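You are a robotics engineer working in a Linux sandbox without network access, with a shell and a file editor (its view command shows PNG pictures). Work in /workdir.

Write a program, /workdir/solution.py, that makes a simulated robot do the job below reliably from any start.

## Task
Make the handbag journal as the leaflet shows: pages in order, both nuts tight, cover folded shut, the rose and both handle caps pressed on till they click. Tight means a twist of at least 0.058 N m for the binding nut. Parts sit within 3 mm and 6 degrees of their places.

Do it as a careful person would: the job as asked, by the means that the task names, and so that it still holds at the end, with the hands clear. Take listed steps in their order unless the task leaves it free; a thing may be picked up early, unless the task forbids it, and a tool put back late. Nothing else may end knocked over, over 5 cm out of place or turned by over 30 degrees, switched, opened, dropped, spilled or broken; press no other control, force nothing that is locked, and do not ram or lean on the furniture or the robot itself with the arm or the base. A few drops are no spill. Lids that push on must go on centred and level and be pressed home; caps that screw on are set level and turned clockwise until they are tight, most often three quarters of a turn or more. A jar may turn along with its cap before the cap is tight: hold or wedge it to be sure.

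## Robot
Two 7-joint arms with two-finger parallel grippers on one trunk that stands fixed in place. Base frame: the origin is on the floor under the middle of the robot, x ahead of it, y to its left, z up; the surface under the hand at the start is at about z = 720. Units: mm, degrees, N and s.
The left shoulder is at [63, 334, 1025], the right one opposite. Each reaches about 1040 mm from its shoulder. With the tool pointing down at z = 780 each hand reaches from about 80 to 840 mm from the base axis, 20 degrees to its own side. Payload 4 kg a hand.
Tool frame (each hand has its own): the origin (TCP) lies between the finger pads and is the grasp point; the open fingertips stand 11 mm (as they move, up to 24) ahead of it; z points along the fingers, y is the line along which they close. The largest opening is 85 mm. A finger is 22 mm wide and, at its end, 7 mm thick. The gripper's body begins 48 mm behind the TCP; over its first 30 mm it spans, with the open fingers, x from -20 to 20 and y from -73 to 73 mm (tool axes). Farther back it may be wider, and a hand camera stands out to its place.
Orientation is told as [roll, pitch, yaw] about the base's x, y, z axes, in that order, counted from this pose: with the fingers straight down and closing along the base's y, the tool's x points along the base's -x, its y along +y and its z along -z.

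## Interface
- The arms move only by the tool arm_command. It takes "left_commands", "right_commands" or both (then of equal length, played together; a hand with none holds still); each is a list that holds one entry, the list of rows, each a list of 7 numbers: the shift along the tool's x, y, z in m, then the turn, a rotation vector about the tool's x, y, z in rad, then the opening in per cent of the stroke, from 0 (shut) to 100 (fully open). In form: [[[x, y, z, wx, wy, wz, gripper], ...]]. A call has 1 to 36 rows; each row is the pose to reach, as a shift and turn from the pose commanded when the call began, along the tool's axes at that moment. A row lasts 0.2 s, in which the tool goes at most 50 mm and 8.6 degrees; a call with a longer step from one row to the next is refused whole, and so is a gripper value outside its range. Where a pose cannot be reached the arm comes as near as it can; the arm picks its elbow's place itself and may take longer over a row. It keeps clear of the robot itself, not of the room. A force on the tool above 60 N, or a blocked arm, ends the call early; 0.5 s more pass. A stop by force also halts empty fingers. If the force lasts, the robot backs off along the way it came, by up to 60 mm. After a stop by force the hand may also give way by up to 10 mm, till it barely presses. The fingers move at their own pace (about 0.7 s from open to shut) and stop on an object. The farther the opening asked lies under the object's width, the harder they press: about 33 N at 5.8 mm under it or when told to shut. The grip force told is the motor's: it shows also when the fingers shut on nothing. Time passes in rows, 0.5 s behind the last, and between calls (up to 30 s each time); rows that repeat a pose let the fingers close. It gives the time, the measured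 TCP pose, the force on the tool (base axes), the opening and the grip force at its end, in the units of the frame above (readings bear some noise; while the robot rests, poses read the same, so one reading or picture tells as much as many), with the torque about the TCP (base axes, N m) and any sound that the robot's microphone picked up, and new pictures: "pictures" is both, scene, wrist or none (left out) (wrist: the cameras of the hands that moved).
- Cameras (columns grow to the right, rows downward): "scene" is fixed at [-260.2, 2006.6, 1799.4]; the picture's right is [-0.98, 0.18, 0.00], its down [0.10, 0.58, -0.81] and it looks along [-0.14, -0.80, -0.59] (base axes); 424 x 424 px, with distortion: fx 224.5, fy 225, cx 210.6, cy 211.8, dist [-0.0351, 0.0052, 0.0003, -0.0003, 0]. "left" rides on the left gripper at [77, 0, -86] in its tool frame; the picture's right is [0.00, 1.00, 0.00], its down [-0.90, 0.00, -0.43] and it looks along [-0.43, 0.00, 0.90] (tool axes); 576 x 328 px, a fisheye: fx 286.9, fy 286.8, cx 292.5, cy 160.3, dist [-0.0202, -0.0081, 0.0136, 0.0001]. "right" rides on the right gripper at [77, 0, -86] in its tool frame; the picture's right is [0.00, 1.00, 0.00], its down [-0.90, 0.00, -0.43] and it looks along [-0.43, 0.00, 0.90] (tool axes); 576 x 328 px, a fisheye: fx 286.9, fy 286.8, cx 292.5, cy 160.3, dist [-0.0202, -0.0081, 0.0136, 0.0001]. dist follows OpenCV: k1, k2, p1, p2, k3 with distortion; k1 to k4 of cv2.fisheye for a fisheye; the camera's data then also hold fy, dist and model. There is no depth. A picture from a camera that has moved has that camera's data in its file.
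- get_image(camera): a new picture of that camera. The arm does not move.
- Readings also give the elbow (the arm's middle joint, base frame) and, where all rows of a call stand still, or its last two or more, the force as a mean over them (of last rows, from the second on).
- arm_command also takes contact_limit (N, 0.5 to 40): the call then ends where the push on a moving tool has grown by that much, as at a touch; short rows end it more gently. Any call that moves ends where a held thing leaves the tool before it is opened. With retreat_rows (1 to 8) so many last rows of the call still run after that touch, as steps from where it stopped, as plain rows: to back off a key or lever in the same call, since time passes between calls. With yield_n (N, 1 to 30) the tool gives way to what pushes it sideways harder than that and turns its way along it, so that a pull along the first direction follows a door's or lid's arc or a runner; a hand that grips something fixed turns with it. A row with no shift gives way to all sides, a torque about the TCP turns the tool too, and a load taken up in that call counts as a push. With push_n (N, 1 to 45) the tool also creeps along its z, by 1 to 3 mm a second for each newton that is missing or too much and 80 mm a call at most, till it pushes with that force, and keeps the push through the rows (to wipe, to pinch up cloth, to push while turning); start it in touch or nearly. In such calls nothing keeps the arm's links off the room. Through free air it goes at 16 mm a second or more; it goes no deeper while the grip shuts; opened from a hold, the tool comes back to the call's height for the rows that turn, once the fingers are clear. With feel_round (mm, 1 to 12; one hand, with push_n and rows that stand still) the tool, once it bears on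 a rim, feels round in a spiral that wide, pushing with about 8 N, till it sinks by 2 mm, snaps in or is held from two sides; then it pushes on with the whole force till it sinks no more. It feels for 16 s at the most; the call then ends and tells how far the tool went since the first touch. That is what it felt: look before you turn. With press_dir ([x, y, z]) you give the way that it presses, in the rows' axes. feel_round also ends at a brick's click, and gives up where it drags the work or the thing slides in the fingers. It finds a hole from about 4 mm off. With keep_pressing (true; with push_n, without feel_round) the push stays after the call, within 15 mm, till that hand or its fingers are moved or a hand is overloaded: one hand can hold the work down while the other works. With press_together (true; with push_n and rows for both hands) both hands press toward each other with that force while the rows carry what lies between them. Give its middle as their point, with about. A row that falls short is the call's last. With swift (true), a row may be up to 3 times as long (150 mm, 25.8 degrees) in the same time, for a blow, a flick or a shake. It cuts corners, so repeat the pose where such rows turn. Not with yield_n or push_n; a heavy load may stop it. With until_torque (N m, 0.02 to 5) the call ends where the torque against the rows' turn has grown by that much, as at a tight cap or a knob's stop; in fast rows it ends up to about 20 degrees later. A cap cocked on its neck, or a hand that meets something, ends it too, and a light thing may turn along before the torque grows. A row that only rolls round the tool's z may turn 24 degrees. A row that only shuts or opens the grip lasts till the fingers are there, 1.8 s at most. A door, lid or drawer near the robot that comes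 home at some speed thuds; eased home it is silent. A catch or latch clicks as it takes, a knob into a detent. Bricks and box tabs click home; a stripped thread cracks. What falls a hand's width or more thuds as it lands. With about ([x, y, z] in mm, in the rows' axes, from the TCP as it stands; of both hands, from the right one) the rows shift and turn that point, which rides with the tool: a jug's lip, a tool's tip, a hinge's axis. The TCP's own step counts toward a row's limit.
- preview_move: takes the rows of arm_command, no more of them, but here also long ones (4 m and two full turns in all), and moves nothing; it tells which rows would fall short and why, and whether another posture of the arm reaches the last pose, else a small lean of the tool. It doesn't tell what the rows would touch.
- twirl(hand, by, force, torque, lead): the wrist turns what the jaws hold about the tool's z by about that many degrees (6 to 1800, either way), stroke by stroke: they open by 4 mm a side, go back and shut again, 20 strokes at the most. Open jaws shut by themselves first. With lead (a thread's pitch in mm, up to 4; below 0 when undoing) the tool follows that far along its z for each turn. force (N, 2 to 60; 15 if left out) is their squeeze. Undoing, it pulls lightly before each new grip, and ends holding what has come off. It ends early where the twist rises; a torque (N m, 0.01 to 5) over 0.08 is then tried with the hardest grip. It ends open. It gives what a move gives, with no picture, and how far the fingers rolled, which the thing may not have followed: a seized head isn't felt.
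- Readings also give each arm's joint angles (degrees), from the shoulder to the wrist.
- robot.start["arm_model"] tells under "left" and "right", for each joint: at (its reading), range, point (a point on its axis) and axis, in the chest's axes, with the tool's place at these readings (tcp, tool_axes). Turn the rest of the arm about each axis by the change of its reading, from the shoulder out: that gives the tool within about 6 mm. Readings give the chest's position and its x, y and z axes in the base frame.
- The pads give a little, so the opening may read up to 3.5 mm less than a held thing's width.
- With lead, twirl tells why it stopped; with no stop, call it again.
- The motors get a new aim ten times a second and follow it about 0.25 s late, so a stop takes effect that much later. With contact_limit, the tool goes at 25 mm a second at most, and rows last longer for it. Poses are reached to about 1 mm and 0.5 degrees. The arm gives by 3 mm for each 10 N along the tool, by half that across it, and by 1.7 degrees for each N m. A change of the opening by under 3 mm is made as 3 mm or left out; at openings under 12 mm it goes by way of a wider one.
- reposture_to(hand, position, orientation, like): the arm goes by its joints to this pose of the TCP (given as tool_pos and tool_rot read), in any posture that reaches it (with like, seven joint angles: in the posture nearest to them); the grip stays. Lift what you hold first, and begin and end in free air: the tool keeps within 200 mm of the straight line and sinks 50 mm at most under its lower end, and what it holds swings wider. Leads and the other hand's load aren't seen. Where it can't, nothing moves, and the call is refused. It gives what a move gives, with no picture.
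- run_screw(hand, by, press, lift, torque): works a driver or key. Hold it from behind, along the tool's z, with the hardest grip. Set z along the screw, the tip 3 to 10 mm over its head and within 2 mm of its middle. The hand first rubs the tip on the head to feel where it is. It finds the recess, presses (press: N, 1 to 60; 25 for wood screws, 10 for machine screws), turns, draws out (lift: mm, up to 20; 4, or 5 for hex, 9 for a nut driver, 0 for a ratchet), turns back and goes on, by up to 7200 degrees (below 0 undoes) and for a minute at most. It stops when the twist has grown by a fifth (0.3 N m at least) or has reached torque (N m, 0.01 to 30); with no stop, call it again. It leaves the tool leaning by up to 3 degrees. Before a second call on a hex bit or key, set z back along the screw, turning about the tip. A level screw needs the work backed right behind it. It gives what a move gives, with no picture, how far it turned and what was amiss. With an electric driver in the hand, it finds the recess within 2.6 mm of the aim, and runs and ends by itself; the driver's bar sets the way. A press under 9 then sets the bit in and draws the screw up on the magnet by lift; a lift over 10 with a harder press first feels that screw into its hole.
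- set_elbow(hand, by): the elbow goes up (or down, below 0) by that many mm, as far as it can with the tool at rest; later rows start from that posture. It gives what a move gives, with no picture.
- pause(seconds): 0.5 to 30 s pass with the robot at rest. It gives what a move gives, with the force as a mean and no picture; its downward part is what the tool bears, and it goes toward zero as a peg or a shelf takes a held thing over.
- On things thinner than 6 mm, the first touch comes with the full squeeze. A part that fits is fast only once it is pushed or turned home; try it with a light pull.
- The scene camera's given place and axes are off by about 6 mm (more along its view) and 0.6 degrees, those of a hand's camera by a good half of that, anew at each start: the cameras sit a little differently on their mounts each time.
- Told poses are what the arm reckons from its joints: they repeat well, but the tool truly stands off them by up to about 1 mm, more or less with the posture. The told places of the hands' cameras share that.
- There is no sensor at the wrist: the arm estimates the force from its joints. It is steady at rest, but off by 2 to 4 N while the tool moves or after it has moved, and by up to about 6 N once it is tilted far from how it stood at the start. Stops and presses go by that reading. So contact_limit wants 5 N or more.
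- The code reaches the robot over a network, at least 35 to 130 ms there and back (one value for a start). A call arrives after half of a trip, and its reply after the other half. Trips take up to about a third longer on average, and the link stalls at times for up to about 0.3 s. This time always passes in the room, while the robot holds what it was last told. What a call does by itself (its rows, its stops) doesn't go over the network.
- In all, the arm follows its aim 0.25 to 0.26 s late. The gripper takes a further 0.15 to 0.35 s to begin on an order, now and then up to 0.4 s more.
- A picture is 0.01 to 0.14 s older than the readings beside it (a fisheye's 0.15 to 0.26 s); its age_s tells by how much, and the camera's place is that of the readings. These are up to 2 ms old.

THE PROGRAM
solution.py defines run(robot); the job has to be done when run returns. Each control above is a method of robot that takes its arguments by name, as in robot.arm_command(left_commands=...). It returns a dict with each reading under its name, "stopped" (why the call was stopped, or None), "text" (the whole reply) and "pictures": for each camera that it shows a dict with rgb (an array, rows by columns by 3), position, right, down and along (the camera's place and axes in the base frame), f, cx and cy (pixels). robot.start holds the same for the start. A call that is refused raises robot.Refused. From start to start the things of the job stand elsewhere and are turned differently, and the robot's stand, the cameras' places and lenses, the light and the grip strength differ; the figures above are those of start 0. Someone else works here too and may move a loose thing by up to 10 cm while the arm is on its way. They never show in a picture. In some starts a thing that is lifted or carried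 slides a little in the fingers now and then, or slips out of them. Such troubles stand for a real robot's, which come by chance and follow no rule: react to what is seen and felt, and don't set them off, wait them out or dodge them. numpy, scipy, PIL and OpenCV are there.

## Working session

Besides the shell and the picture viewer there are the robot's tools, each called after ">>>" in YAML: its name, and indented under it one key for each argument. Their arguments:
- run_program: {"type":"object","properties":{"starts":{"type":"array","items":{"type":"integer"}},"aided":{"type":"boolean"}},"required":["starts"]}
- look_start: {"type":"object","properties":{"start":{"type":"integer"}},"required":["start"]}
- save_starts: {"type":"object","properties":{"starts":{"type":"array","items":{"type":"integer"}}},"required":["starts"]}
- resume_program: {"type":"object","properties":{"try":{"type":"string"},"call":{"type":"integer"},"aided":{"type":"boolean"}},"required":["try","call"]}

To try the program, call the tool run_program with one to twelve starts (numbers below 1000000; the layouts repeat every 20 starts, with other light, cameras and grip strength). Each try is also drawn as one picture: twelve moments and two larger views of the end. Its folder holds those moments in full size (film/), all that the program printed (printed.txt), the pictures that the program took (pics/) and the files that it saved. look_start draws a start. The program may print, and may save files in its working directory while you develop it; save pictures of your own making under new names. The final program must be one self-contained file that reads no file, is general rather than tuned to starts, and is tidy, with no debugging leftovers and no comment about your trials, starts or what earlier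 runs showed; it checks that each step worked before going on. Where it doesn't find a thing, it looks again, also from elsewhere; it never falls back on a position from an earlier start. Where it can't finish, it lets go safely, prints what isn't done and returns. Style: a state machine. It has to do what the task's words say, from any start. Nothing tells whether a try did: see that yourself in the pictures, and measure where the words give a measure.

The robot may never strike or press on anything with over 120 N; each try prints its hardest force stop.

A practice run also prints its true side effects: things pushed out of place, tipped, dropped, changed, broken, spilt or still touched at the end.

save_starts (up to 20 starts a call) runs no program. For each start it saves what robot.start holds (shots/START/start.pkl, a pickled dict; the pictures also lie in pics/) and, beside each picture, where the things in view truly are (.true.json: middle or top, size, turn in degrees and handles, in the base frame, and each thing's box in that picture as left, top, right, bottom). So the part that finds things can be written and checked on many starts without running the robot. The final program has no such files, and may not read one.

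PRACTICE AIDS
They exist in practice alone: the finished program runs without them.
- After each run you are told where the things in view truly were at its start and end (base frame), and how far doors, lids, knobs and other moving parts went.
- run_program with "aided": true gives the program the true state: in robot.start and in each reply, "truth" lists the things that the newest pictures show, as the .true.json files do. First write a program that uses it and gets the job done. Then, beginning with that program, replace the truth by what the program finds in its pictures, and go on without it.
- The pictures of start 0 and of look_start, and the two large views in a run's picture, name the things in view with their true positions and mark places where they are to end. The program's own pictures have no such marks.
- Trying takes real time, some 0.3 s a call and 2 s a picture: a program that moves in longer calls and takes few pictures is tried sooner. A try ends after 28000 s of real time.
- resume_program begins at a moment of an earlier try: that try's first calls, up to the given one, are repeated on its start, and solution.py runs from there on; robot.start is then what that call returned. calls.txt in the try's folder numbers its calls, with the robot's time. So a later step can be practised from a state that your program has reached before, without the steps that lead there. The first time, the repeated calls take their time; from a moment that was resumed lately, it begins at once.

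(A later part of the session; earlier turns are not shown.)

```bash
cd /workdir && cat src/e1_edges.py src/e2_parts.py src/e3_handle.py
```

```text
# ---------------------------------------------------------------- outlines
# An outline is an array of points, each with its edge's direction, in a thing's own frame.
# A shape is a function that gives the outline as it is seen from an eye point in that frame.

def segment(a, b, step=3.0):
    points = np.linspace(a, b, max(2, int(norm(np.subtract(b, a)) / step)))
    return np.stack([points, np.tile(unit(np.subtract(b, a)), (len(points), 1))], 1)


def circle(centre, radius, count=20):
    return np.array([(centre + radius * toward(angle), toward(angle + 90))
                     for angle in np.arange(count) * 360 / count])


def rectangle(length, width, corner=5.0, step=3.0):
    x, y = length / 2, width / 2
    return np.concatenate([segment((side * x, corner - y, 0), (side * x, y - corner, 0), step) for side in (1, -1)]
                          + [segment((corner - x, side * y, 0), (x - corner, side * y, 0), step) for side in (1, -1)])


def silhouette(points, eye, count):
    """The outline of the convex body that some points span."""
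    local = (points - eye) @ turn(swing(UP, unit(points.mean(0) - eye + 1e-6)))
    image = np.float32(local[:, :2] / local[:, 2:] * 1000)
    hull = cv2.convexHull(image, returnPoints=False).ravel()
    hull = np.r_[hull, hull[0]]
    run = np.r_[0, np.cumsum(np.linalg.norm(np.diff(image[hull], axis=0), axis=1))]
    ends = [np.stack([np.interp((np.arange(count) + part) / count * run[-1], run, axis)
                      for axis in points[hull].T], 1) for part in (0.3, 0.7)]
    return np.stack([(ends[0] + ends[1]) / 2, unit(ends[1] - ends[0])], 1)


def turned_shape(profile, creases):
    """The shape of a round part from its profile (radius, height) and the creases on it.

    A crease is a circle's radius and height, then the elevations of the normals on its two sides.
    """
    body = np.concatenate([circle(UP * z, radius, 48)[:, 0] for radius, z in profile])
    rings = np.concatenate([circle(UP * z, radius) for radius, z, *_ in creases])
    slopes = np.radians(np.repeat([crease[2:] for crease in creases], 20, axis=0))[..., None]
    normals = np.cross(rings[:, 1], UP)[:, None] * np.cos(slopes) + UP * np.sin(slopes)

    def shape(eye):
        return np.concatenate([silhouette(body, eye, 40), rings[(normals @ unit(eye) > 0.15).all(1)]])

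    return shape


def outline_of(shape, placed, view):
    return shape(apply(inverse(placed), view.position))


def edge_marks(view, placed, outline, reach):
    """For the points of an outline, the nearest strong step of colour across it.

    Gives which points are in sight, which have such a step, its pixel and the pixel direction across it.
    """
    points = apply(placed, outline[:, 0])
    pixels = view.pixel(points)
    along = unit(view.pixel(points + 0.3 * outline[:, 1] @ placed[:3, :3].T) - pixels)
    across = along[:, ::-1] * [1, -1]
    reach = max(1.2, reach * view.focal[0] / norm(points.mean(0) - view.position))
    offsets = np.arange(-reach - 1.5, reach + 1.6, 0.3)
    colours, seen = view.read(pixels[:, None] + across[:, None] * offsets[:, None])
    step = np.linalg.norm(ndimage.gaussian_filter1d(colours, 2.0, axis=1, order=1), axis=2) / 0.3
    crests = step * (step == ndimage.maximum_filter1d(step, 3, axis=1))
    best = np.argmax((crests * np.exp(-(offsets / reach) ** 2))[:, 4:-4], axis=1) + 4
    rows = np.arange(len(step))
    found = pixels + across * (offsets[best] + 0.3 * vertex(*(step[rows, best + k] for k in (-1, 0, 1))))[:, None]
    seen = seen[:, 3:-3].all(1)
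    return seen, seen & (crests[rows, best] > 3), found, across


def fit_edges(views, placed, shape, sigma, reaches):
    """Fits a shape to the pictures; gives its pose and the share of its outline that meets an edge."""
    for reach in reaches:
        outlines = [outline_of(shape, placed, view) for view in views]
        marks = [edge_marks(view, placed, outline, reach) for view, outline in zip(views, outlines)]

        def errors(guess):
            return np.concatenate([((view.pixel(apply(guess, outline[:, 0])) - pixels) * across).sum(1)[valid]
                                   for view, outline, (_, valid, pixels, across) in zip(views, outlines, marks)])

        if len(errors(placed)) < 8:
            return placed, 0.0
        placed = adjust(placed, errors, sigma)
    return placed, float((abs(errors(placed)) < 1.0).sum() / sum(mark[0].sum() for mark in marks))


def edge_scores(view, guess, shape, reach, step, turns=(0.0,)):
    """How well a shape meets edges at each level shift from a guess and each turn about the upright."""
    outline = outline_of(shape, guess, view)
    centre, height = guess[:3, 3], apply(guess, outline[:, 0]).mean(0)
    points, ahead = (view.on_plane(view.pixel(apply(guess, outline[:, 0] + k * outline[:, 1])), height) - centre
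                     for k in (0, 0.3))
    across = np.degrees(np.arctan2(*(ahead - points).T[1::-1])) + 90
    far = int(reach / step)
    size = step * (np.ceil(np.linalg.norm(points[:, :2], axis=1).max() / step) + far + 1)
    colours, seen = view.sample(plane_grid(-size, size, -size, size, step) + [*centre[:2], height[2]])
    along_x, along_y = np.gradient(blur(colours, 0.8), axis=(0, 1))
    slopes = [np.linalg.norm(along_x * c + along_y * s, axis=2) for c, s, _ in map(toward, range(0, 180, 15))]
    edges = [np.where(seen, (slopes[k] - slopes[k - 6]) / (slopes[k] + slopes[k - 6] + 6), 0.1) for k in range(12)]
    scores = np.zeros((len(turns), 2 * far + 1, 2 * far + 1), np.float32)
    for score, angle in zip(scores, turns):
        cells = np.round((points @ turn(UP * angle).T + size) / step).astype(int) - far
        for (i, j, _), k in zip(cells, np.round((across + angle) / 15).astype(int) % 12):
            score += edges[k][i:i + 2 * far + 1, j:j + 2 * far + 1]
    return scores / len(points)


def shifted(guess, scores, cell, step, turns=(0.0,)):
    """The pose that a cell of edge_scores stands for."""
    shift = (vec(cell[1], cell[2], 0) - vec(1, 1, 0) * (scores.shape[1] // 2)) * step
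    return pose(guess[:3, 3] + shift, turn(UP * turns[cell[0]]) @ guess[:3, :3])


def locate(views, guess, shape, reach, step=0.5, turns=(0.0,)):
    """The pose near a guess at which a shape meets edges best, and its score."""
    scores = np.mean([edge_scores(view, guess, shape, reach, step, turns) for view in views], 0)
    return shifted(guess, scores, np.unravel_index(scores.argmax(), scores.shape), step, turns), float(scores.max())


# ---------------------------------------------------------------- finding the pages

PAGE_EDGE = rectangle(PAGE_WIDTH, PAGE_LENGTH)
PAGE_RINGS = np.concatenate([circle(hole, PAGE_HOLE_RADIUS) for hole in PAGE_HOLES])
PAGE_OUTLINE = np.concatenate([PAGE_EDGE, PAGE_RINGS])


def fit_page(view, page, sigma=ON_LEVEL, reach=6.0):
    """A page's pose near a guess, or None."""
    page, _ = locate([view], page, lambda eye: PAGE_OUTLINE, reach, 0.5, np.arange(-reach, reach + 0.1, 0.75))
    page, met = fit_edges([view], page, lambda eye: PAGE_OUTLINE, sigma, (1.2, 0.8, 0.8))
    return page if met > 0.55 else None


def spot_pages(view):
    """What looks like a page anywhere in a picture: (quality, pose, colour of the binding strip) for each."""
    turns, centre = np.arange(0, 180, 3.0), flat((*view.position[:2], PAGE_Z))
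    scores = edge_scores(view, centre, lambda eye: PAGE_EDGE, view.position[2] - PAGE_Z, 2.0, turns)
    pages = []
    for i, j in peaks(scores.max(0), 5, 0.3)[:25]:
        guess = shifted(centre, scores, (scores[:, i, j].argmax(), i, j), 2.0, turns)
        guess, met = fit_edges([view], guess, lambda eye: PAGE_EDGE, (30, 30, 8, 0, 0, 30), (2.5, 1.5, 1.0))
        ends = locate([view], guess, lambda eye: PAGE_EDGE[abs(PAGE_EDGE[:, 1, 0]) > 0.5], 1.0, 1.0)[1]
        for page in (guess, guess @ flat((0, 0, 0), 180)):
            holes = locate([view], page, lambda eye: PAGE_RINGS, 1.5)[1]
            colours, seen = view.sample(apply(page, plane_grid(13, 24, -26, 26, 1)))
            if min(holes, ends, met) > 0.42 and seen.all():
                pages.append((holes + ends + met, page, colours.mean((0, 1))))
    return pages


def distinct(finds, spacing):
    """The best of (quality, pose, ...) finds that lie closer together than a spacing."""
    kept = []
    for find in sorted(finds, key=lambda find: -find[0]):
        if all(norm((find[1] - other[1])[:2, 3]) > spacing for other in kept):
            kept.append(find)
    return kept


def name_pages(finds, names):
    """Gives each name the page whose colour suits it."""
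    chromas = np.array([colour / colour.sum() for _, _, colour in finds])
    wanted = np.array([np.divide(PAGE_COLOURS[name], sum(PAGE_COLOURS[name])) for name in names])
    rows, columns = linear_sum_assignment(((wanted[:, None] - chromas) ** 2).sum(2))
    return {names[row]: finds[column][1] for row, column in zip(rows, columns)}

# ---------------------------------------------------------------- finding nuts, rose and caps

def ring_mask(inner, outer, sector=None):
    """Weights for the mean over a ring of 1 mm cells, or over a sixth of it."""
    cells = plane_grid(-22, 22, -22, 22, 1)
    radius = np.linalg.norm(cells, axis=2)
    mask = np.clip(outer + 0.5 - radius, 0, 1) * np.clip(radius - inner + 0.5, 0, 1)
    if sector is not None:
        mask *= np.degrees(np.arctan2(cells[..., 1], cells[..., 0])) % 360 // 60 == sector
    return mask / mask.sum()


def standout(image, core, inner, outer, spared=0):
    """How far a disc rises over the sectors of a ring round it, but for the highest few."""
    around = np.sort([correlate(image, ring_mask(inner, outer, k)) for k in range(6)], 0)
    return correlate(image, ring_mask(-1, core)) - around[-1 - spared]


def nut_clue(colours):
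    body = correlate(colours, ring_mask(3.5, 6.5))
    grey = np.ptp(body, axis=2) < 0.3 * (body.max(2) + 20)
    return standout(-np.log(colours.sum(2) + 30), 1.6, 4, 6) * grey


def rose_clue(colours):
    pink = colours @ np.float32([1, -1.5, 0.5]) / (colours.sum(2) + 60)
    return 10 * standout(pink, 11, 17, 21, 1) * (correlate(warmth(colours), ring_mask(-1, 11)) < 0.22)


def cap_clue(colours):
    return 3 * standout((colours[..., 1] - colours[..., 2]) / (colours[..., 1:].sum(2) + 30), 5, 10, 14, 1)


class Kind:
    """A kind of round part. Its frame: origin in the middle of its foot, z along its axis."""

    def __init__(self, name, profile, creases, clue, clearance, squeeze):
        self.name, self.profile, self.clue = name, np.array(profile, float), clue
        self.clearance, self.squeeze = clearance, squeeze
        self.radius, self.height = self.profile.max(0)
        self.shape = turned_shape(profile, creases)

    def middle(self, part):
        return apply(part, UP * self.height / 2)

    def lowest(self, part):
        """The height of the part's lowest point."""
        tilt = np.radians(tilt_of(part))
        return part[2, 3] + (self.profile @ (-np.sin(tilt), np.cos(tilt))).min()

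    def hold(self, pitch, offset):
        """The tool's pose in the part's frame: pitched about the closing line, and offset from the axis."""
        slope = np.sin(np.radians(pitch))
        tip = vec(offset, 0, max(self.clearance - offset * slope, 1.2 + 11 * abs(slope)))
        return pose(tip, tool(0, (0, pitch, 0))) @ pose(-UP * finger_reach(2 * self.radius))


NUT = Kind("nut", [(6.2, 0), (7, 0.8), (7, 7.2), (6.2, 8)], [(2.5, 8, 90, 90), (2.5, 0, -90, -90)], nut_clue,
           clearance=1.5, squeeze=11)
ROSE = Kind("rose", [(11.9, 0), (11.9, 10.2), (11.2, 11)], [(1.6, 11, 90, 90), (2.5, 0, -90, -90)], rose_clue,
            clearance=2.5, squeeze=0)
CAP = Kind("cap", [(6.5, 0), (6.5, 10.2), (4.8, 11.1), (2.5, 11.8), (0.5, 12)],
           [(6.5, 10.2, 0, 60), (6.5, 0, 0, -90), (2.5, 0, -90, -90)], cap_clue, clearance=3.0, squeeze=0)

STANCES = ([(0, 0), (180, 0)] + [(90, direction) for direction in range(0, 360, 15)]
           + [(tilt, direction) for tilt in (22, 42) for direction in range(0, 360, 30)])


def spot_parts(view, kind):
    """Places in a picture that may hold a part of a kind: (quality, pose) for each."""
    grid, colours, seen = view.overhead(BOARD_Z + 6, 1.0, 1.2)
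    clue = kind.clue(colours) * ndimage.binary_erosion(seen, iterations=8)
    return [(clue[cell], pose(grid[cell])) for cell in peaks(clue, 8, 0.15)[:30]]


def fit_part(views, kind, point):
    """A part's pose near a point of the first picture, however it lies, and how well it matches."""
    pixel = views[0].pixel(point)

    def match(stance, middle, reach):
        return locate(views, pose(middle, turn(toward(stance[1] + 90) * stance[0])) @ pose(-UP * kind.height / 2),
                      kind.shape, reach)

    def best(fits):
        return max(fits, key=lambda fit: fit[1] + 0.06 * (tilt_of(fit[0]) < 1))

    part, _ = best(match((0, 0), views[0].on_plane(pixel, UP * z), 6) for z in np.arange(724, 770, 2.0))
    part, _ = best(match(stance, kind.middle(part) + UP * rise, 3) for stance in STANCES for rise in (-2, 0, 2))
    if kind is NUT and tilt_of(part) > 90:
        part = part @ pose(UP * kind.height, turn((180, 0, 0)))
    sigma = (5, 5, 3, 0, 0, 0) if tilt_of(part) < 1 else (5, 5, 3, 5, 5, 5)
    part, _ = fit_edges(views, part, kind.shape, sigma, (1.2, 0.8))
    return part, locate(views, part, kind.shape, 0.5)[1]


def fit_held(view, kind, part):
    """A held part's pose near a guess, or None. The pads centre it, but it may sit anywhere along them."""
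    across = view.hand[:3, 1]

    def centred(guess):
        return moved(guess, across * np.dot(view.hand[:3, 3] - guess[:3, 3], across))

    guesses = [moved(centred(part), np.cross(across, UP) * shift) for shift in np.arange(-4, 4.1, 0.25)]
    part = max(guesses, key=lambda guess: locate([view], guess, kind.shape, 0, 0.25)[1])
    part, met = fit_edges([view], part, kind.shape, (1, 1, 0, 0, 0, 0), (0.6,))
    return centred(part) if met > 0.6 else None


def height_on_post(view, kind, post, heights):
    """The height over a post's base at which a picture shows a part's foot, or None if the part is not there."""
    scores = [locate([view], pose(post + UP * z), kind.shape, 0.5)[1] for z in heights]
    return heights[np.argmax(scores)] if max(scores) > 0.3 else None


def clutter(view, z):
    """Where a level plane shows edges, or is out of sight: its points, and a value from 0 to 1 for each."""
    grid, colours, seen = view.overhead(z, 1.0, 0.8)
    slopes = np.linalg.norm(np.gradient(blur(np.log(colours + 20), 1.5), axis=(0, 1)), axis=(0, 3))
    return grid, np.where(seen, np.clip(slopes / 0.08 - 0.4, 0, 1), 0.3)

# ---------------------------------------------------------------- finding the handle and the folded bag

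def bead_at(run):
    """A bead's centre and the way along the string, at a distance from the handle's apex."""
    angle = np.clip(np.degrees(run / HANDLE_RADIUS), -90, 90)
    along = toward(90 - angle)
    return (vec(-HANDLE_LEG, 0, 0) + HANDLE_RADIUS * toward(180 - angle)
            + along * (run - np.radians(angle) * HANDLE_RADIUS), along)


BEADS = np.array([bead_at(BEAD_PITCH * (k + 0.5)) for k in range(-14, 14)])
BLUE_BEADS = BEADS[abs(np.arange(-14, 14) + 0.5) % 3 == 0.5, 0]
HANDLE_MIDDLE = vec(-45, 0, 0)
HANDLE_ENDS = (vec(0, HANDLE_RADIUS, 0), vec(0, -HANDLE_RADIUS, 0))
EYELET_SHAPE = turned_shape([(7.8, -3), (7.8, 3)], [(7.8, 3, 0, 90), (3, 3, 90, 90)])


def copies(shape, places):
    """The shape of several like things that stand at some places."""
    return lambda eye: np.concatenate([shape(eye - place) + [place, 0 * UP] for place in places])


def handle_shape(eye):
    sight = unit(BEADS[:, 0] - eye)
    across = unit(np.cross(sight, BEADS[:, 1]))
    along = np.cross(across, sight)
    rims = [np.stack([BEADS[:, 0] + BEAD_RADIUS * (c * across + s * along), c * along - s * across], 1)
            for c, s, _ in map(toward, (-40, 0, 40, 140, 180, 220))]
    return np.concatenate([copies(EYELET_SHAPE, HANDLE_ENDS)(eye), *rims])


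def spot_handle(view, hidden):
    """The handle's rough pose anywhere in a picture, by its blue beads, and how well it matches."""
    cells = plane_grid(-90, 90, -90, 90, 1.5) + HANDLE_MIDDLE
    beads = np.exp(-(np.linalg.norm(cells[:, :, None] - BLUE_BEADS, axis=3).min(2) / 3.5) ** 2)
    grid, colours, seen = view.overhead(BLOCK_Z + 2, 1.5)
    blue = np.minimum(standout(-warmth(colours), 1.7, 4.5, 7, 1) / 0.05, 1) * (seen & ~hidden(grid))
    middle, score = best_match(np.maximum(blue, 0), grid, beads / beads.sum(), np.arange(0, 360, 2.0))
    return middle @ pose(-HANDLE_MIDDLE), score


def bead_marks(view, handle):
    """The blue beads that a picture shows near their expected places, and their pixels."""
    places, found = [], []
    for bead in BLUE_BEADS[abs(BLUE_BEADS[:, 1]) > BEAD_PITCH]:
        grid = apply(handle, bead) + plane_grid(-18, 18, -18, 18, 1)
        colours, seen = view.sample(grid)
        blue = np.pad(standout(-warmth(colours), 3, 7, 10, 1)[9:-9, 9:-9], 9)
        cell = np.unravel_index(blue.argmax(), blue.shape)
        if blue[cell] > 0.015 and seen[12:-12, 12:-12].all():
            places.append(bead)
            found.append(grid[cell])
    return np.reshape(places, (-1, 3)), view.pixel(np.reshape(found, (-1, 3)))


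def fit_handle(views, guess, sigma=ANY_WAY):
    """The handle's pose near a guess, or None."""
    handle = guess
    for _ in range(2):
        marks = [(view, *bead_marks(view, handle)) for view in views]
        if sum(len(places) for _, places, _ in marks) < 4:
            return None
        handle = adjust(handle, lambda placed: 0.5 * mark_errors(marks, placed), sigma)
    handle, met = max((fit_edges(views, start, handle_shape, sigma, (2, 1.5, 1, 0.8)) for start in (guess, handle)),
                      key=lambda fit: fit[1])
    return handle if met > 0.7 else None


def mirrored(edges, z, step):
    """An outline of level edges and their mirror images on the other side of the cover."""
    return np.concatenate([segment((a[0], side * a[1], z), (b[0], side * b[1], z), step)
                           for a, b in edges for side in (1, -1)])


PANEL_EDGES = np.concatenate([mirrored([((47, 75.9), (-40, 52.8))], 25.8, 3.0),
                              mirrored((((-51.7, 1), (-51.7, 48)), ((-49, 49.9), (-3, 47.2)), ((6.4, 2), (6.4, 36))),
                                       27.8, 2.0)])
EAR_EDGES = mirrored((((-20.3, 66.3), (-23.2, 75.5)), ((-25, 76.5), (-42, 76.5)), ((-43.6, 75.5), (-44.7, 64.3))), 0, 1.0)
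PIN_SHAPE = turned_shape([(2.5, 6), (2.5, PIN_HEIGHT - 2.5), (1.4, PIN_HEIGHT)], [(1.4, PIN_HEIGHT, 90, 90)])
ROSE_SHAPE = copies(ROSE.shape, [CLASP_POST + UP * ROSE_HOME])


def ear_shape(eye):
    return np.concatenate([EAR_EDGES, copies(PIN_SHAPE, EAR_PINS)(eye)[::2]])


def fit_bag(view, bag, anchor, reach):
    """The folded bag's pose near a guess, or None.

    The panels give its direction. As they have some play, its place comes from an anchor: a shape on the back panel.
    """
    bag, _ = locate([view], bag, lambda eye: PANEL_EDGES, reach, reach / 24, np.linspace(-1, 1, 41) * min(reach / 2, 30))
    bag, met = fit_edges([view], bag, lambda eye: PANEL_EDGES, ON_LEVEL, (3, 1.5, 1.0))
    bag, _ = locate([view], bag, anchor, 2, 0.25)
    bag, anchored = fit_edges([view], bag, anchor, (3, 3, 0, 0, 0, 1), (0.7,))
    return bag if min(met, anchored) > 0.5 else None
```

```bash
cd /workdir && cat tr.py res.py opt.py mk.sh lg.sh fake.py rl.py dev.py sub.py; ls runs | tail -12
```

```text
import time, functools, pickle
T0=time.time()
np.set_printoptions(suppress=True,linewidth=200,precision=2)
def P(m): return None if m is None else (m[:3,3].round(1).tolist(),round(yaw_of(m),1),round(tilt_of(m),1))
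def extra(r): return '|'.join(l for l in r['text'].split('\n') if l.strip() and not l.startswith(('left_','right_','time_s','chest','left joints','right joints','pictures','picture')))
class Log:
    f=open('log.txt','w'); t=0; n=0; pics=[]
def log(*a):
    print(f'[{Log.n} {Log.t:.0f}s]',*a,file=Log.f,flush=True)
def S(x):
    if isinstance(x,np.ndarray): return P(x) if x.shape==(4,4) else x.round(2).tolist() if x.size<12 else '..'
    if isinstance(x,(tuple,list)): return [S(y) for y in x[:6]]
    if isinstance(x,(float,np.floating)): return round(float(x),2)
    if isinstance(x,View): return f'V{getattr(x,"n","")}'
    if isinstance(x,(Kind,Arm)): return x.name
    if callable(x): return 'f'
    return x
def traced(name,nargs=0,depth=[0]):
    fn=globals()[name]
    @functools.wraps(fn)
    def w(*a,**k):
        depth[0]+=1
        try: r=fn(*a,**k)
        finally: depth[0]-=1
        if depth[0]==0 or name=='fit_edges' and Log.top: log('  ',name,*S(a[:nargs]),'->',S(r))
        return r
    globals()[name]=w
Log.top=False
for n,k in (('spot_cover',1),('spot_block',1),('fit_cover',2),('calibrate',0),('fit_page',2),('spot_pages',1),('spot_handle',1),('fit_handle',2),('fit_bag',2),('fit_part',3),('height_on_post',2),('locate',2),('fit_held',3),('fit_edges',1)): traced(n,k)
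def method(cls,name,after=None):
    fn=getattr(cls,name)
    def w(self,*a,**k):
        r=fn(self,*a,**k)
        log('  ',getattr(self,'name',''),name,*S(a[:2]),'->',S(r),*(after(self,*a) if after else ()))
        return r
    setattr(cls,name,w)
def st(a,*_): return P(a.pose),'w',a.width,'F',a.reply[a.name+'_wrist_force'],'q',[int(q) for q in a.joints]
for n in('touch','push','pick','grip','roll'): method(Arm,n,st)
for n in('foot','corner'): method(Bench,n)
_nl=Bench.note_leads
def note_leads(self,view,kind):
    global locate
    keep=locate; locate=locate.__wrapped__
    _nl(self,view,kind); locate=keep
    log('   leads',kind.name,S(view),[(round(float(q),2),int(p[0,3]),int(p[1,3])) for q,p in self.leads[kind][:6]])
Bench.note_leads=note_leads
_view=Arm.view
def view(self):
    v=_view(self); v.n=Log.n; Log.pics.append((Log.n,self.name,self.correction.copy(),self.width,list(v.picture["position"]),self.pose)); return v
Arm.view=view
class Spy:
    def __init__(self,robot): self.robot=robot; self.start=robot.start; self.Refused=robot.Refused
    def __getattr__(self,name):
        def call(**k):
            try: r=getattr(self.robot,name)(**k)
            except self.robot.Refused as e: log('REFUSED',name,e); raise
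            Log.n+=1; Log.t=r.get('time_s',Log.t); e=extra(r)
            if e and 'changed by as much as was asked' not in e or 'sound' in e: log('   !',name,e[:330])
            return r
        return call
def snapshot(job):
    d={k:v for k,v in job.__dict__.items() if k not in('robot','left','right','leads','first_views','handle_view')}
    d['leads']={k.name:v for k,v in job.leads.items()}
    for a in(job.left,job.right): d[a.name]={k:v for k,v in a.__dict__.items() if k not in('robot','reply')}
    return pickle.dumps(d)
STOP=None; SKIP=(); SNAPS={}
for s in list(State)[:-1]:
    def wrapstate(s,fn):
        def w(self):
            if STOP and list(State).index(s)>=list(State).index(State[STOP]): return State.DONE
            if s.name in SKIP: return list(State)[list(State).index(s)+1]
            print(f'{s.name[:9]}@{Log.n}',end=' '); log('==',s.name,'real',int(time.time()-T0))
            SNAPS[Log.n]=(s.name,snapshot(self)); pickle.dump({'snaps':SNAPS,'pics':Log.pics},open('snaps.pkl','wb'))
            try: return fn(self)
            except Exception as e: log('XX',type(e).__name__,e); raise
        return w
    setattr(Job,s.name.lower(),wrapstate(s,getattr(Job,s.name.lower())))
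_run=run
def run(robot):
    try: _run(Spy(robot))
    finally:
        pickle.dump({'snaps':SNAPS,'pics':Log.pics},open('snaps.pkl','wb')); print('end',Log.n,Log.t,'real',int(time.time()-T0))

RESUME=None
_init=Job.__init__
def init(self,robot):
    if RESUME is None: return _init(self,robot)
    class R0: start=pickle.load(open(f'/workdir/shots/{START%20}/start.pkl','rb'))
    _init(self,R0); self.robot=robot
    name,d=pickle.load(open(f'/workdir/runs/{RESUME[0]}/snaps.pkl','rb'))['snaps'][RESUME[1]]; Log.n=RESUME[1]
    for k,v in pickle.loads(d).items():
        if k in('left','right'):
            a=getattr(self,k); a.__dict__.update(v); a.robot=robot; a.read(robot.start)
        elif k=='leads': self.leads={kk:v[kk.name] for kk in (NUT,ROSE,CAP)}
        else: setattr(self,k,v)
    Job.survey=lambda self: State[name]
Job.__init__=init
class Quit(BaseException): pass
LIMIT={}; SEEN=Counter(); TMAX=1700
_rec=Job.recover
def recover(self,everything=False):
    if not everything:
        st=SNAPS[max(SNAPS)][0]; SEEN[st]+=1
        if SEEN[st]>=LIMIT.get(st,3) or Log.t>TMAX: peek(self,'quit'); raise Quit
    _rec(self,everything)
Job.recover=recover
def peek(job,tag):
    for h in('left','right'):
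        try: cv2.imwrite(f'peek_{Log.n:03d}_{tag}_{h}.jpg',np.asarray(job.robot.get_image(camera=h)['pictures'][h]['rgb'],np.uint8)[...,::-1])
        except Exception as e: log('peek',e)
def peeking(*names):
    for n in names:
        def mk(n,fn):
            def w(self,*a,**k):
                r=fn(self,*a,**k); log('  ',n,'done',st(self.left),st(self.right)); peek(self,n); return r
            return w
        setattr(Job,n,mk(n,getattr(Job,n)))
_run2=run
def run(robot):
    try: _run2(robot)
    except Quit: print('QUIT')

import os
START=int(os.getcwd().split('start')[-1].split('_')[0])
if START in (6,7,0): SKIP=("SET_NUTS","TIGHTEN_NUTS")
LIMIT={"FOLD_FRONT":1,"FOLD_FLAP":1}
peeking('lead_panel','close_panel')
#!/bin/bash
cat "$@" > solution.py
#!/bin/bash
# lg.sh run from to
awk -v a=$2 -v b=$3 '{n=substr($1,2)+0} n>=a && n<=b' runs/$1/log.txt | grep -v " pick \| foot " | sed -e 's/ q \[.*//' -e 's/-> None (/(/' -e 's/\], /] /g' -e 's/, /,/g' -e 's/  */ /g' | cut -c1-${4:-200}
from rl import *
exec(''.join(open(f).read() for f in sorted(glob.glob('/workdir/src/[f-h]*.py'))))
class R0:
    def __init__(s,n): s.start=pickle.load(open(f'shots/{n%20}/start.pkl','rb'))
    class Refused(Exception): pass
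def job_at(run,n):
    r=Run(run); d=r.snap(n); j=Job(R0(int(run.split('start')[1].split('_')[0])))
    for k,v in d.items():
        if k in('left','right'): getattr(j,k).__dict__.update(v)
        elif k=='leads': j.leads={kk:v[kk.name] for kk in (NUT,ROSE,CAP)}
        else: setattr(j,k,v)
    return r,j
from dev import *
import pickle
class Run:
    def __init__(s,name):
        s.dir=f'runs/{name}'; d=pickle.load(open(s.dir+'/snaps.pkl','rb')); s.snaps=d['snaps']; s.pics={}
        fs=glob.glob(s.dir+'/pics/*t.png'); ps=np.array([json.load(open(f[:-4]+'.json'))['position'] for f in fs]); ns=np.array([int(f.split('/')[-1].split('_')[0]) for f in fs])
        for n,h,c,w,*pos in d['pics']:
            s.pics[n]=(fs[np.argmin(np.linalg.norm(ps-pos[0],axis=1)+abs(ns-n)*1e-5)],c,w,*pos[1:])
    def __call__(s,n): return load(*s.pics[n])
    def snap(s,n): return pickle.loads(s.snaps[max(k for k in s.snaps if k<=n)][1])
def crop(v,point,*sets,r=40,scale=5):
    c=v.pixel(point).round().astype(int); c=np.clip(c,[r,r],[576-r,328-r])
    return overlay(v,*sets,scale=scale,crop=(c[0]-r,c[1]-r,c[0]+r,c[1]+r))
def ol(v,shape,p): return apply(p,outline_of(shape,p,v)[:,0])
import glob,json,time,sys
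exec(''.join(open(f).read() for f in sorted(glob.glob('/workdir/src/[a-e]*.py'))))
np.set_printoptions(suppress=True,linewidth=200,precision=2)
import pickle,re,functools
def campose(d):
    l,_,r=np.linalg.svd([d["right"],d["down"],d["along"]]); return pose(d["position"],(l@r).T)
@functools.lru_cache(None)
def offset(s,h):
    st=pickle.load(open(f'shots/{s}/start.pkl','rb'))
    return (campose(st['pictures'][h])@inverse(CAMERA_MOUNT))[:3,3]-st[h+'_tool_pos']
def load(f,corr=np.zeros(7),width=85.,hand=None):
    d=json.load(open(f[:-4]+'.json')); d['rgb']=cv2.imread(f)[...,::-1].copy()
    if hand is None:
        hand=campose(d)@inverse(CAMERA_MOUNT); m=re.search(r'(?:start|shots/)(\d+)',f)
        if m and int(m[1])<20: hand=moved(hand,-offset(int(m[1]),f[:-4].split('_')[-1]))
    return View(d,hand,width,corr)
def save(ims,cols=1,out='view/a.png',scale=1):
    ims=[np.clip(np.dstack([i]*3) if i.ndim==2 else i,0,255).astype(np.uint8) for i in ims]
    if scale!=1: ims=[cv2.resize(i,None,fx=scale,fy=scale,interpolation=cv2.INTER_CUBIC if scale>1 else cv2.INTER_AREA) for i in ims]
    h=max(i.shape[0] for i in ims); w=max(i.shape[1] for i in ims)
    M=np.zeros(((len(ims)+cols-1)//cols*h,cols*w,3),np.uint8)
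    for k,i in enumerate(ims): M[k//cols*h:k//cols*h+i.shape[0],k%cols*w:k%cols*w+i.shape[1]]=i
    cv2.imwrite(out,M[...,::-1])
def P(m): return None if m is None else (m[:3,3].round(2).tolist(),round(yaw_of(m),2),round(tilt_of(m),2))
def overlay(v,*sets,scale=3,crop=None):
    im=cv2.resize(np.clip(v.rgb,0,255).astype(np.uint8),None,fx=scale,fy=scale,interpolation=cv2.INTER_CUBIC)
    for pts,col in zip(sets,((255,0,0),(0,0,255),(0,200,0),(255,0,255),(0,255,255))):
        for q in v.pixel(np.asarray(pts).reshape(-1,3)): cv2.circle(im,tuple(int(round(x)) for x in (q+.5)*scale-.5),1,col,-1)
    if crop is not None: im=im[crop[1]*scale:crop[3]*scale,crop[0]*scale:crop[2]*scale]
    return im
def pics(run,hand): return sorted(glob.glob(f'runs/{run}/pics/*{hand}.png'))
def toolpose(v): return v.hand
def sub(f,*pairs):
    s=open(f).read()
    for a,b in pairs:
        assert s.count(a)==1,(f,a,s.count(a))
        s=s.replace(a,b)
    open(f,'w').write(s)
023_start11
023_start16
023_start18
023_start6
023_start7
024_start0
024_start11
024_start13
024_start16
024_start18
024_start6
024_start7
```

```bash
cd /workdir; ./lg.sh 024_start11 298 360 230
```

```text
[298 693s] spot_handle V298 -> [([590.7,-442.9,736.0] -32.0,0.0),0.81]
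[298 693s] fit_handle ['V298'] ([590.7,-442.9,736.0] -32.0,0.0) -> ([590.6,-443.4,732.9] -32.5,3.9)
[298 693s] == FOLD_FRONT real 1692
[300 701s] fit_cover ['V300'] ([552.1,-115.9,735.1] 92.9,0.0) -> ([552.3,-116.1,735.1] 93.0,0.0)
[305 711s] right touch ([530.7,-176.9,749.7] 3.1,131.0) -> True ([530.3,-176.9,755.0] 3.2,130.8) w 0.0 F [1.9,-1.3,-1.8]
[305 711s] corner right -> [-43.92,25.28,1.31]
[311 725s] lead_panel done (([551.6,-108.2,832.1] 3.0,131.2),'w',85.1,'F',[-1.4,2.1,1.4] 'q',[1,59,-37,89,-38,21,13]) (([530.3,-176.7,754.9] 3.2,130.7),'w',0.0,'F',[0.7,-1.8,3.5] 'q',[-19,60,-15,96,-48,48,54])
[312 725s] ! get_image taken
[313 725s] ! get_image taken
[317 730s] right touch ([532.4,-207.8,749.7] 3.1,131.0) -> True ([532.8,-208.6,754.7] 3.2,130.9) w 0.0 F [1.9,-1.9,-1.5]
[317 730s] corner right -> [-75.74,24.65,0.99]
[319 732s] lead_panel done (([551.8,-114.8,815.9] 3.0,131.1),'w',84.8,'F',[-0.8,1.2,2.4] 'q',[2,61,-38,89,-38,19,14]) (([532.7,-208.3,754.7] 3.2,130.8),'w',0.0,'F',[0.7,-2.1,3.7] 'q',[-22,60,-14,94,-45,52,53])
[320 732s] ! get_image taken
[321 732s] ! get_image taken
[322 734s] lead_panel done (([551.7,-102.0,813.7] 3.0,131.1),'w',64.0,'F',[-0.9,0.8,1.2] 'q',[0,61,-38,90,-38,19,15]) (([532.7,-208.3,754.7] 3.2,130.8),'w',0.0,'F',[0.7,-2.1,3.7] 'q',[-22,60,-14,94,-45,52,53])
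[323 734s] ! get_image taken
[324 734s] ! get_image taken
[325 735s] lead_panel done (([550.4,-91.3,808.7] 3.0,131.1),'w',42.9,'F',[0.6,-0.3,2.4] 'q',[-1,62,-39,91,-37,19,17]) (([532.7,-208.3,754.7] 3.2,130.8),'w',0.0,'F',[0.7,-2.1,3.7] 'q',[-22,60,-14,94,-45,52,53])
[326 735s] ! get_image taken
[327 735s] ! get_image taken
[328 737s] lead_panel done (([550.6,-82.8,801.9] 3.0,131.2),'w',20.8,'F',[0.3,2.3,0.9] 'q',[-2,62,-40,92,-37,18,18]) (([532.7,-208.3,754.7] 3.2,130.8),'w',0.0,'F',[0.7,-2.1,3.7] 'q',[-22,60,-14,94,-45,52,53])
[329 737s] ! get_image taken
[330 737s] ! get_image taken
[331 738s] lead_panel done (([550.3,-76.1,793.6] 3.0,131.1),'w',0.0,'F',[-0.1,1.5,2.6] 'q',[-3,63,-40,92,-37,18,19]) (([532.7,-208.3,754.7] 3.2,130.8),'w',0.0,'F',[0.7,-2.1,3.7] 'q',[-22,60,-14,94,-45,52,53])
[332 738s] ! get_image taken
[333 738s] ! get_image taken
[334 739s] corner left -> [26.18,0.05,37.07]
[335 742s] left touch ([550.1,-74.5,775.4] 3.0,131.0) -> True ([550.4,-74.0,782.8] 3.0,131.1) w 0.0 F [-0.8,2.0,2.8]
[335 742s] corner left -> [26.66,-0.38,28.87]
[336 744s] corner left -> [31.18,-0.21,27.87]
[337 745s] left touch ([549.8,-69.5,775.4] 3.0,131.0) -> True ([550.3,-69.5,779.8] 3.0,131.2) w 0.0 F [-1.1,0.1,3.1]
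[337 745s] corner left -> [31.19,-0.51,25.84]
[338 746s] close_panel done (([550.3,-69.5,779.6] 3.0,131.1),'w',0.0,'F',[-1.0,-0.8,5.0] 'q',[-4,65,-41,93,-36,17,20]) (([532.7,-208.3,754.7] 3.2,130.8),'w',0.0,'F',[0.7,-2.1,3.7] 'q',[-22,60,-14,94,-45,52,53])
[339 746s] ! get_image taken
[340 746s] ! get_image taken
[340 746s] == FOLD_FLAP real 1832
[346 759s] lead_panel done (([550.3,-69.5,779.6] 3.0,131.1),'w',0.0,'F',[-1.0,-0.8,5.0] 'q',[-4,65,-41,93,-36,17,20]) (([521.8,-140.6,811.3] 3.1,131.1),'w',56.0,'F',[1.1,-1.7,0.0] 'q',[-16,52,-17,100,-48,48,47])
[347 759s] ! get_image taken
[348 759s] ! get_image taken
[349 760s] lead_panel done (([550.3,-69.5,779.6] 3.0,131.1),'w',0.0,'F',[-1.0,-0.8,5.0] 'q',[-4,65,-41,93,-36,17,20]) (([522.9,-150.0,806.6] 3.1,131.1),'w',37.1,'F',[0.7,-1.0,-0.5] 'q',[-17,53,-17,99,-48,49,47])
[350 760s] ! get_image taken
[351 760s] ! get_image taken
[352 762s] lead_panel done (([550.3,-69.5,779.6] 3.0,131.1),'w',0.0,'F',[-1.0,-0.8,5.0] 'q',[-4,65,-41,93,-36,17,20]) (([522.8,-157.7,800.6] 3.1,131.1),'w',19.2,'F',[1.4,-2.2,-2.1] 'q',[-18,54,-17,99,-47,49,48])
[353 762s] ! get_image taken
[354 762s] ! get_image taken
[355 763s] lead_panel done (([550.3,-69.5,779.6] 3.0,131.1),'w',0.0,'F',[-1.0,-0.8,5.0] 'q',[-4,65,-41,93,-36,17,20]) (([523.4,-163.4,793.2] 3.1,131.1),'w',0.0,'F',[0.6,-0.8,-1.5] 'q',[-18,55,-16,99,-47,49,49])
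[356 763s] ! get_image taken
[357 763s] ! get_image taken
[358 764s] corner right -> [-30.17,31.57,39.43]
[359 766s] right touch ([523.0,-163.5,778.2] 3.1,131.0) -> True ([523.2,-163.4,787.4] 3.1,130.9) w 0.0 F [1.7,-2.1,-0.7]
[359 766s] corner right -> [-30.09,31.84,33.69]
[360 768s] corner right -> [-35.64,31.74,32.46]
```

```bash
cd /workdir && ./lg.sh 024_start6 117 175 230; ls runs/024_start11 | head -40
```

```text
[117 226s] spot_handle V117 -> [([491.2,-184.5,736.0] 90.0,0.0),0.85]
[117 226s] fit_handle ['V117'] ([491.2,-184.5,736.0] 90.0,0.0) -> ([492.0,-184.9,735.8] 89.9,1.0)
[117 226s] == FOLD_FRONT real 230
[119 235s] fit_cover ['V119'] ([512.4,48.7,734.8] 90.1,0.0) -> ([512.3,48.6,734.8] 90.1,0.0)
[124 247s] right touch ([487.2,-11.1,749.5] 0.1,131.0) -> True ([487.3,-11.6,754.8] 0.1,130.8) w 0.0 F [-0.1,-1.2,3.5]
[124 247s] corner right -> [-44.4,24.88,1.33]
[131 262s] lead_panel done (([512.3,56.2,832.3] 0.0,131.2),'w',85.2,'F',[2.1,2.2,0.4] 'q',[-21,56,-43,104,-30,27,23]) (([487.2,-11.5,754.8] 0.1,130.6),'w',0.0,'F',[-0.7,-2.3,8.4] 'q',[0,57,-15,107,-80,36,67])
[132 262s] ! get_image taken
[133 262s] ! get_image taken
[137 267s] right touch ([487.3,-42.1,749.5] 0.1,131.0) -> True ([487.3,-41.4,754.8] 0.3,131.2) w 0.0 F [0.1,-1.1,3.8]
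[137 267s] corner right -> [-74.33,25.1,1.22]
[139 269s] lead_panel done (([512.0,50.3,816.1] 0.0,131.3),'w',85.2,'F',[2.6,0.7,0.3] 'q',[-21,59,-43,104,-30,25,24]) (([487.3,-41.3,754.7] 0.4,131.0),'w',0.0,'F',[-1.5,-2.9,9.6] 'q',[-2,57,-13,108,-76,38,66])
[140 269s] ! get_image taken
[141 269s] ! get_image taken
[142 270s] lead_panel done (([512.2,63.1,813.6] -0.0,131.2),'w',64.5,'F',[2.2,0.7,1.5] 'q',[-22,59,-43,104,-30,25,25]) (([487.3,-41.3,754.7] 0.4,131.0),'w',0.0,'F',[-1.5,-2.9,9.6] 'q',[-2,57,-13,108,-76,38,66])
[143 270s] ! get_image taken
[144 270s] ! get_image taken
[145 272s] lead_panel done (([512.3,73.5,808.4] 0.1,131.3),'w',42.5,'F',[3.8,2.9,0.5] 'q',[-23,59,-43,104,-29,26,26]) (([487.3,-41.3,754.7] 0.4,131.0),'w',0.0,'F',[-1.5,-2.9,9.6] 'q',[-2,57,-13,108,-76,38,66])
[146 272s] ! get_image taken
[147 272s] ! get_image taken
[148 273s] lead_panel done (([512.2,81.9,802.0] 0.0,131.3),'w',21.1,'F',[1.9,1.6,1.5] 'q',[-24,60,-42,104,-29,26,26]) (([487.3,-41.3,754.7] 0.4,131.0),'w',0.0,'F',[-1.5,-2.9,9.6] 'q',[-2,57,-13,108,-76,38,66])
[149 273s] ! get_image taken
[150 273s] ! get_image taken
[151 275s] lead_panel done (([511.9,88.9,793.9] 0.0,131.3),'w',0.0,'F',[3.1,0.4,0.9] 'q',[-25,61,-42,104,-28,26,27]) (([487.3,-41.3,754.7] 0.4,131.0),'w',0.0,'F',[-1.5,-2.9,9.6] 'q',[-2,57,-13,108,-76,38,66])
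[152 275s] ! get_image taken
[153 275s] ! get_image taken
[154 276s] corner left -> [26.66,-0.17,37.81]
[155 278s] left touch ([512.2,90.8,775.1] 0.1,131.0) -> True ([512.4,91.1,782.7] 0.1,131.2) w 0.0 F [1.7,2.3,2.2]
[155 278s] corner left -> [27.02,-0.17,29.03]
[156 280s] corner left -> [31.32,0.05,27.83]
[157 282s] left touch ([512.2,95.5,775.1] 0.1,131.0) -> True ([512.1,95.3,779.8] 0.0,131.3) w 0.0 F [1.7,1.1,2.3]
[157 282s] corner left -> [31.26,0.15,26.11]
[158 283s] close_panel done (([512.1,95.3,779.4] -0.0,131.1),'w',0.0,'F',[1.0,0.7,4.9] 'q',[-26,63,-42,104,-28,25,29]) (([487.3,-41.3,754.7] 0.4,131.0),'w',0.0,'F',[-1.5,-2.9,9.6] 'q',[-2,57,-13,108,-76,38,66])
[159 283s] ! get_image taken
[160 283s] ! get_image taken
[160 283s] == FOLD_FLAP real 466
[166 295s] lead_panel done (([512.1,95.3,779.4] -0.0,131.1),'w',0.0,'F',[1.0,0.7,4.9] 'q',[-26,63,-42,104,-28,25,29]) (([480.3,25.7,811.1] 0.1,130.8),'w',56.7,'F',[0.6,-0.3,3.5] 'q',[5,50,-16,108,-77,35,56])
[167 295s] ! get_image taken
[168 295s] ! get_image taken
[169 297s] lead_panel done (([512.1,95.3,779.4] -0.0,131.1),'w',0.0,'F',[1.0,0.7,4.9] 'q',[-26,63,-42,104,-28,25,29]) (([480.1,16.8,806.3] 0.0,130.8),'w',37.5,'F',[-0.4,-0.8,3.2] 'q',[4,50,-16,108,-77,36,57])
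[170 297s] ! get_image taken
[171 297s] ! get_image taken
[172 298s] lead_panel done (([512.1,95.3,779.4] -0.0,131.1),'w',0.0,'F',[1.0,0.7,4.9] 'q',[-26,63,-42,104,-28,25,29]) (([480.3,9.2,799.8] 0.0,130.8),'w',18.3,'F',[-0.2,-0.6,4.1] 'q',[3,51,-15,108,-78,36,59])
[173 298s] ! get_image taken
[174 298s] ! get_image taken
[175 300s] lead_panel done (([512.1,95.3,779.4] -0.0,131.1),'w',0.0,'F',[1.0,0.7,4.9] 'q',[-26,63,-42,104,-28,25,29]) (([479.7,3.6,793.2] -0.0,130.8),'w',0.0,'F',[0.5,-2.5,2.3] 'q',[2,52,-15,109,-78,36,60])
calls.txt
film
film.png
log.txt
peek_311_lead_panel_left.jpg
peek_312_lead_panel_right.jpg
peek_319_lead_panel_left.jpg
peek_320_lead_panel_right.jpg
peek_322_lead_panel_left.jpg
peek_323_lead_panel_right.jpg
peek_325_lead_panel_left.jpg
peek_326_lead_panel_right.jpg
peek_328_lead_panel_left.jpg
peek_329_lead_panel_right.jpg
peek_331_lead_panel_left.jpg
peek_332_lead_panel_right.jpg
peek_338_close_panel_left.jpg
peek_339_close_panel_right.jpg
peek_346_lead_panel_left.jpg
peek_347_lead_panel_right.jpg
peek_349_lead_panel_left.jpg
peek_350_lead_panel_right.jpg
peek_352_lead_panel_left.jpg
peek_353_lead_panel_right.jpg
peek_355_lead_panel_left.jpg
peek_356_lead_panel_right.jpg
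peek_368_close_panel_left.jpg
peek_369_close_panel_right.jpg
peek_409_quit_left.jpg
peek_410_quit_right.jpg
pics
printed.txt
snaps.pkl
solution.py
```

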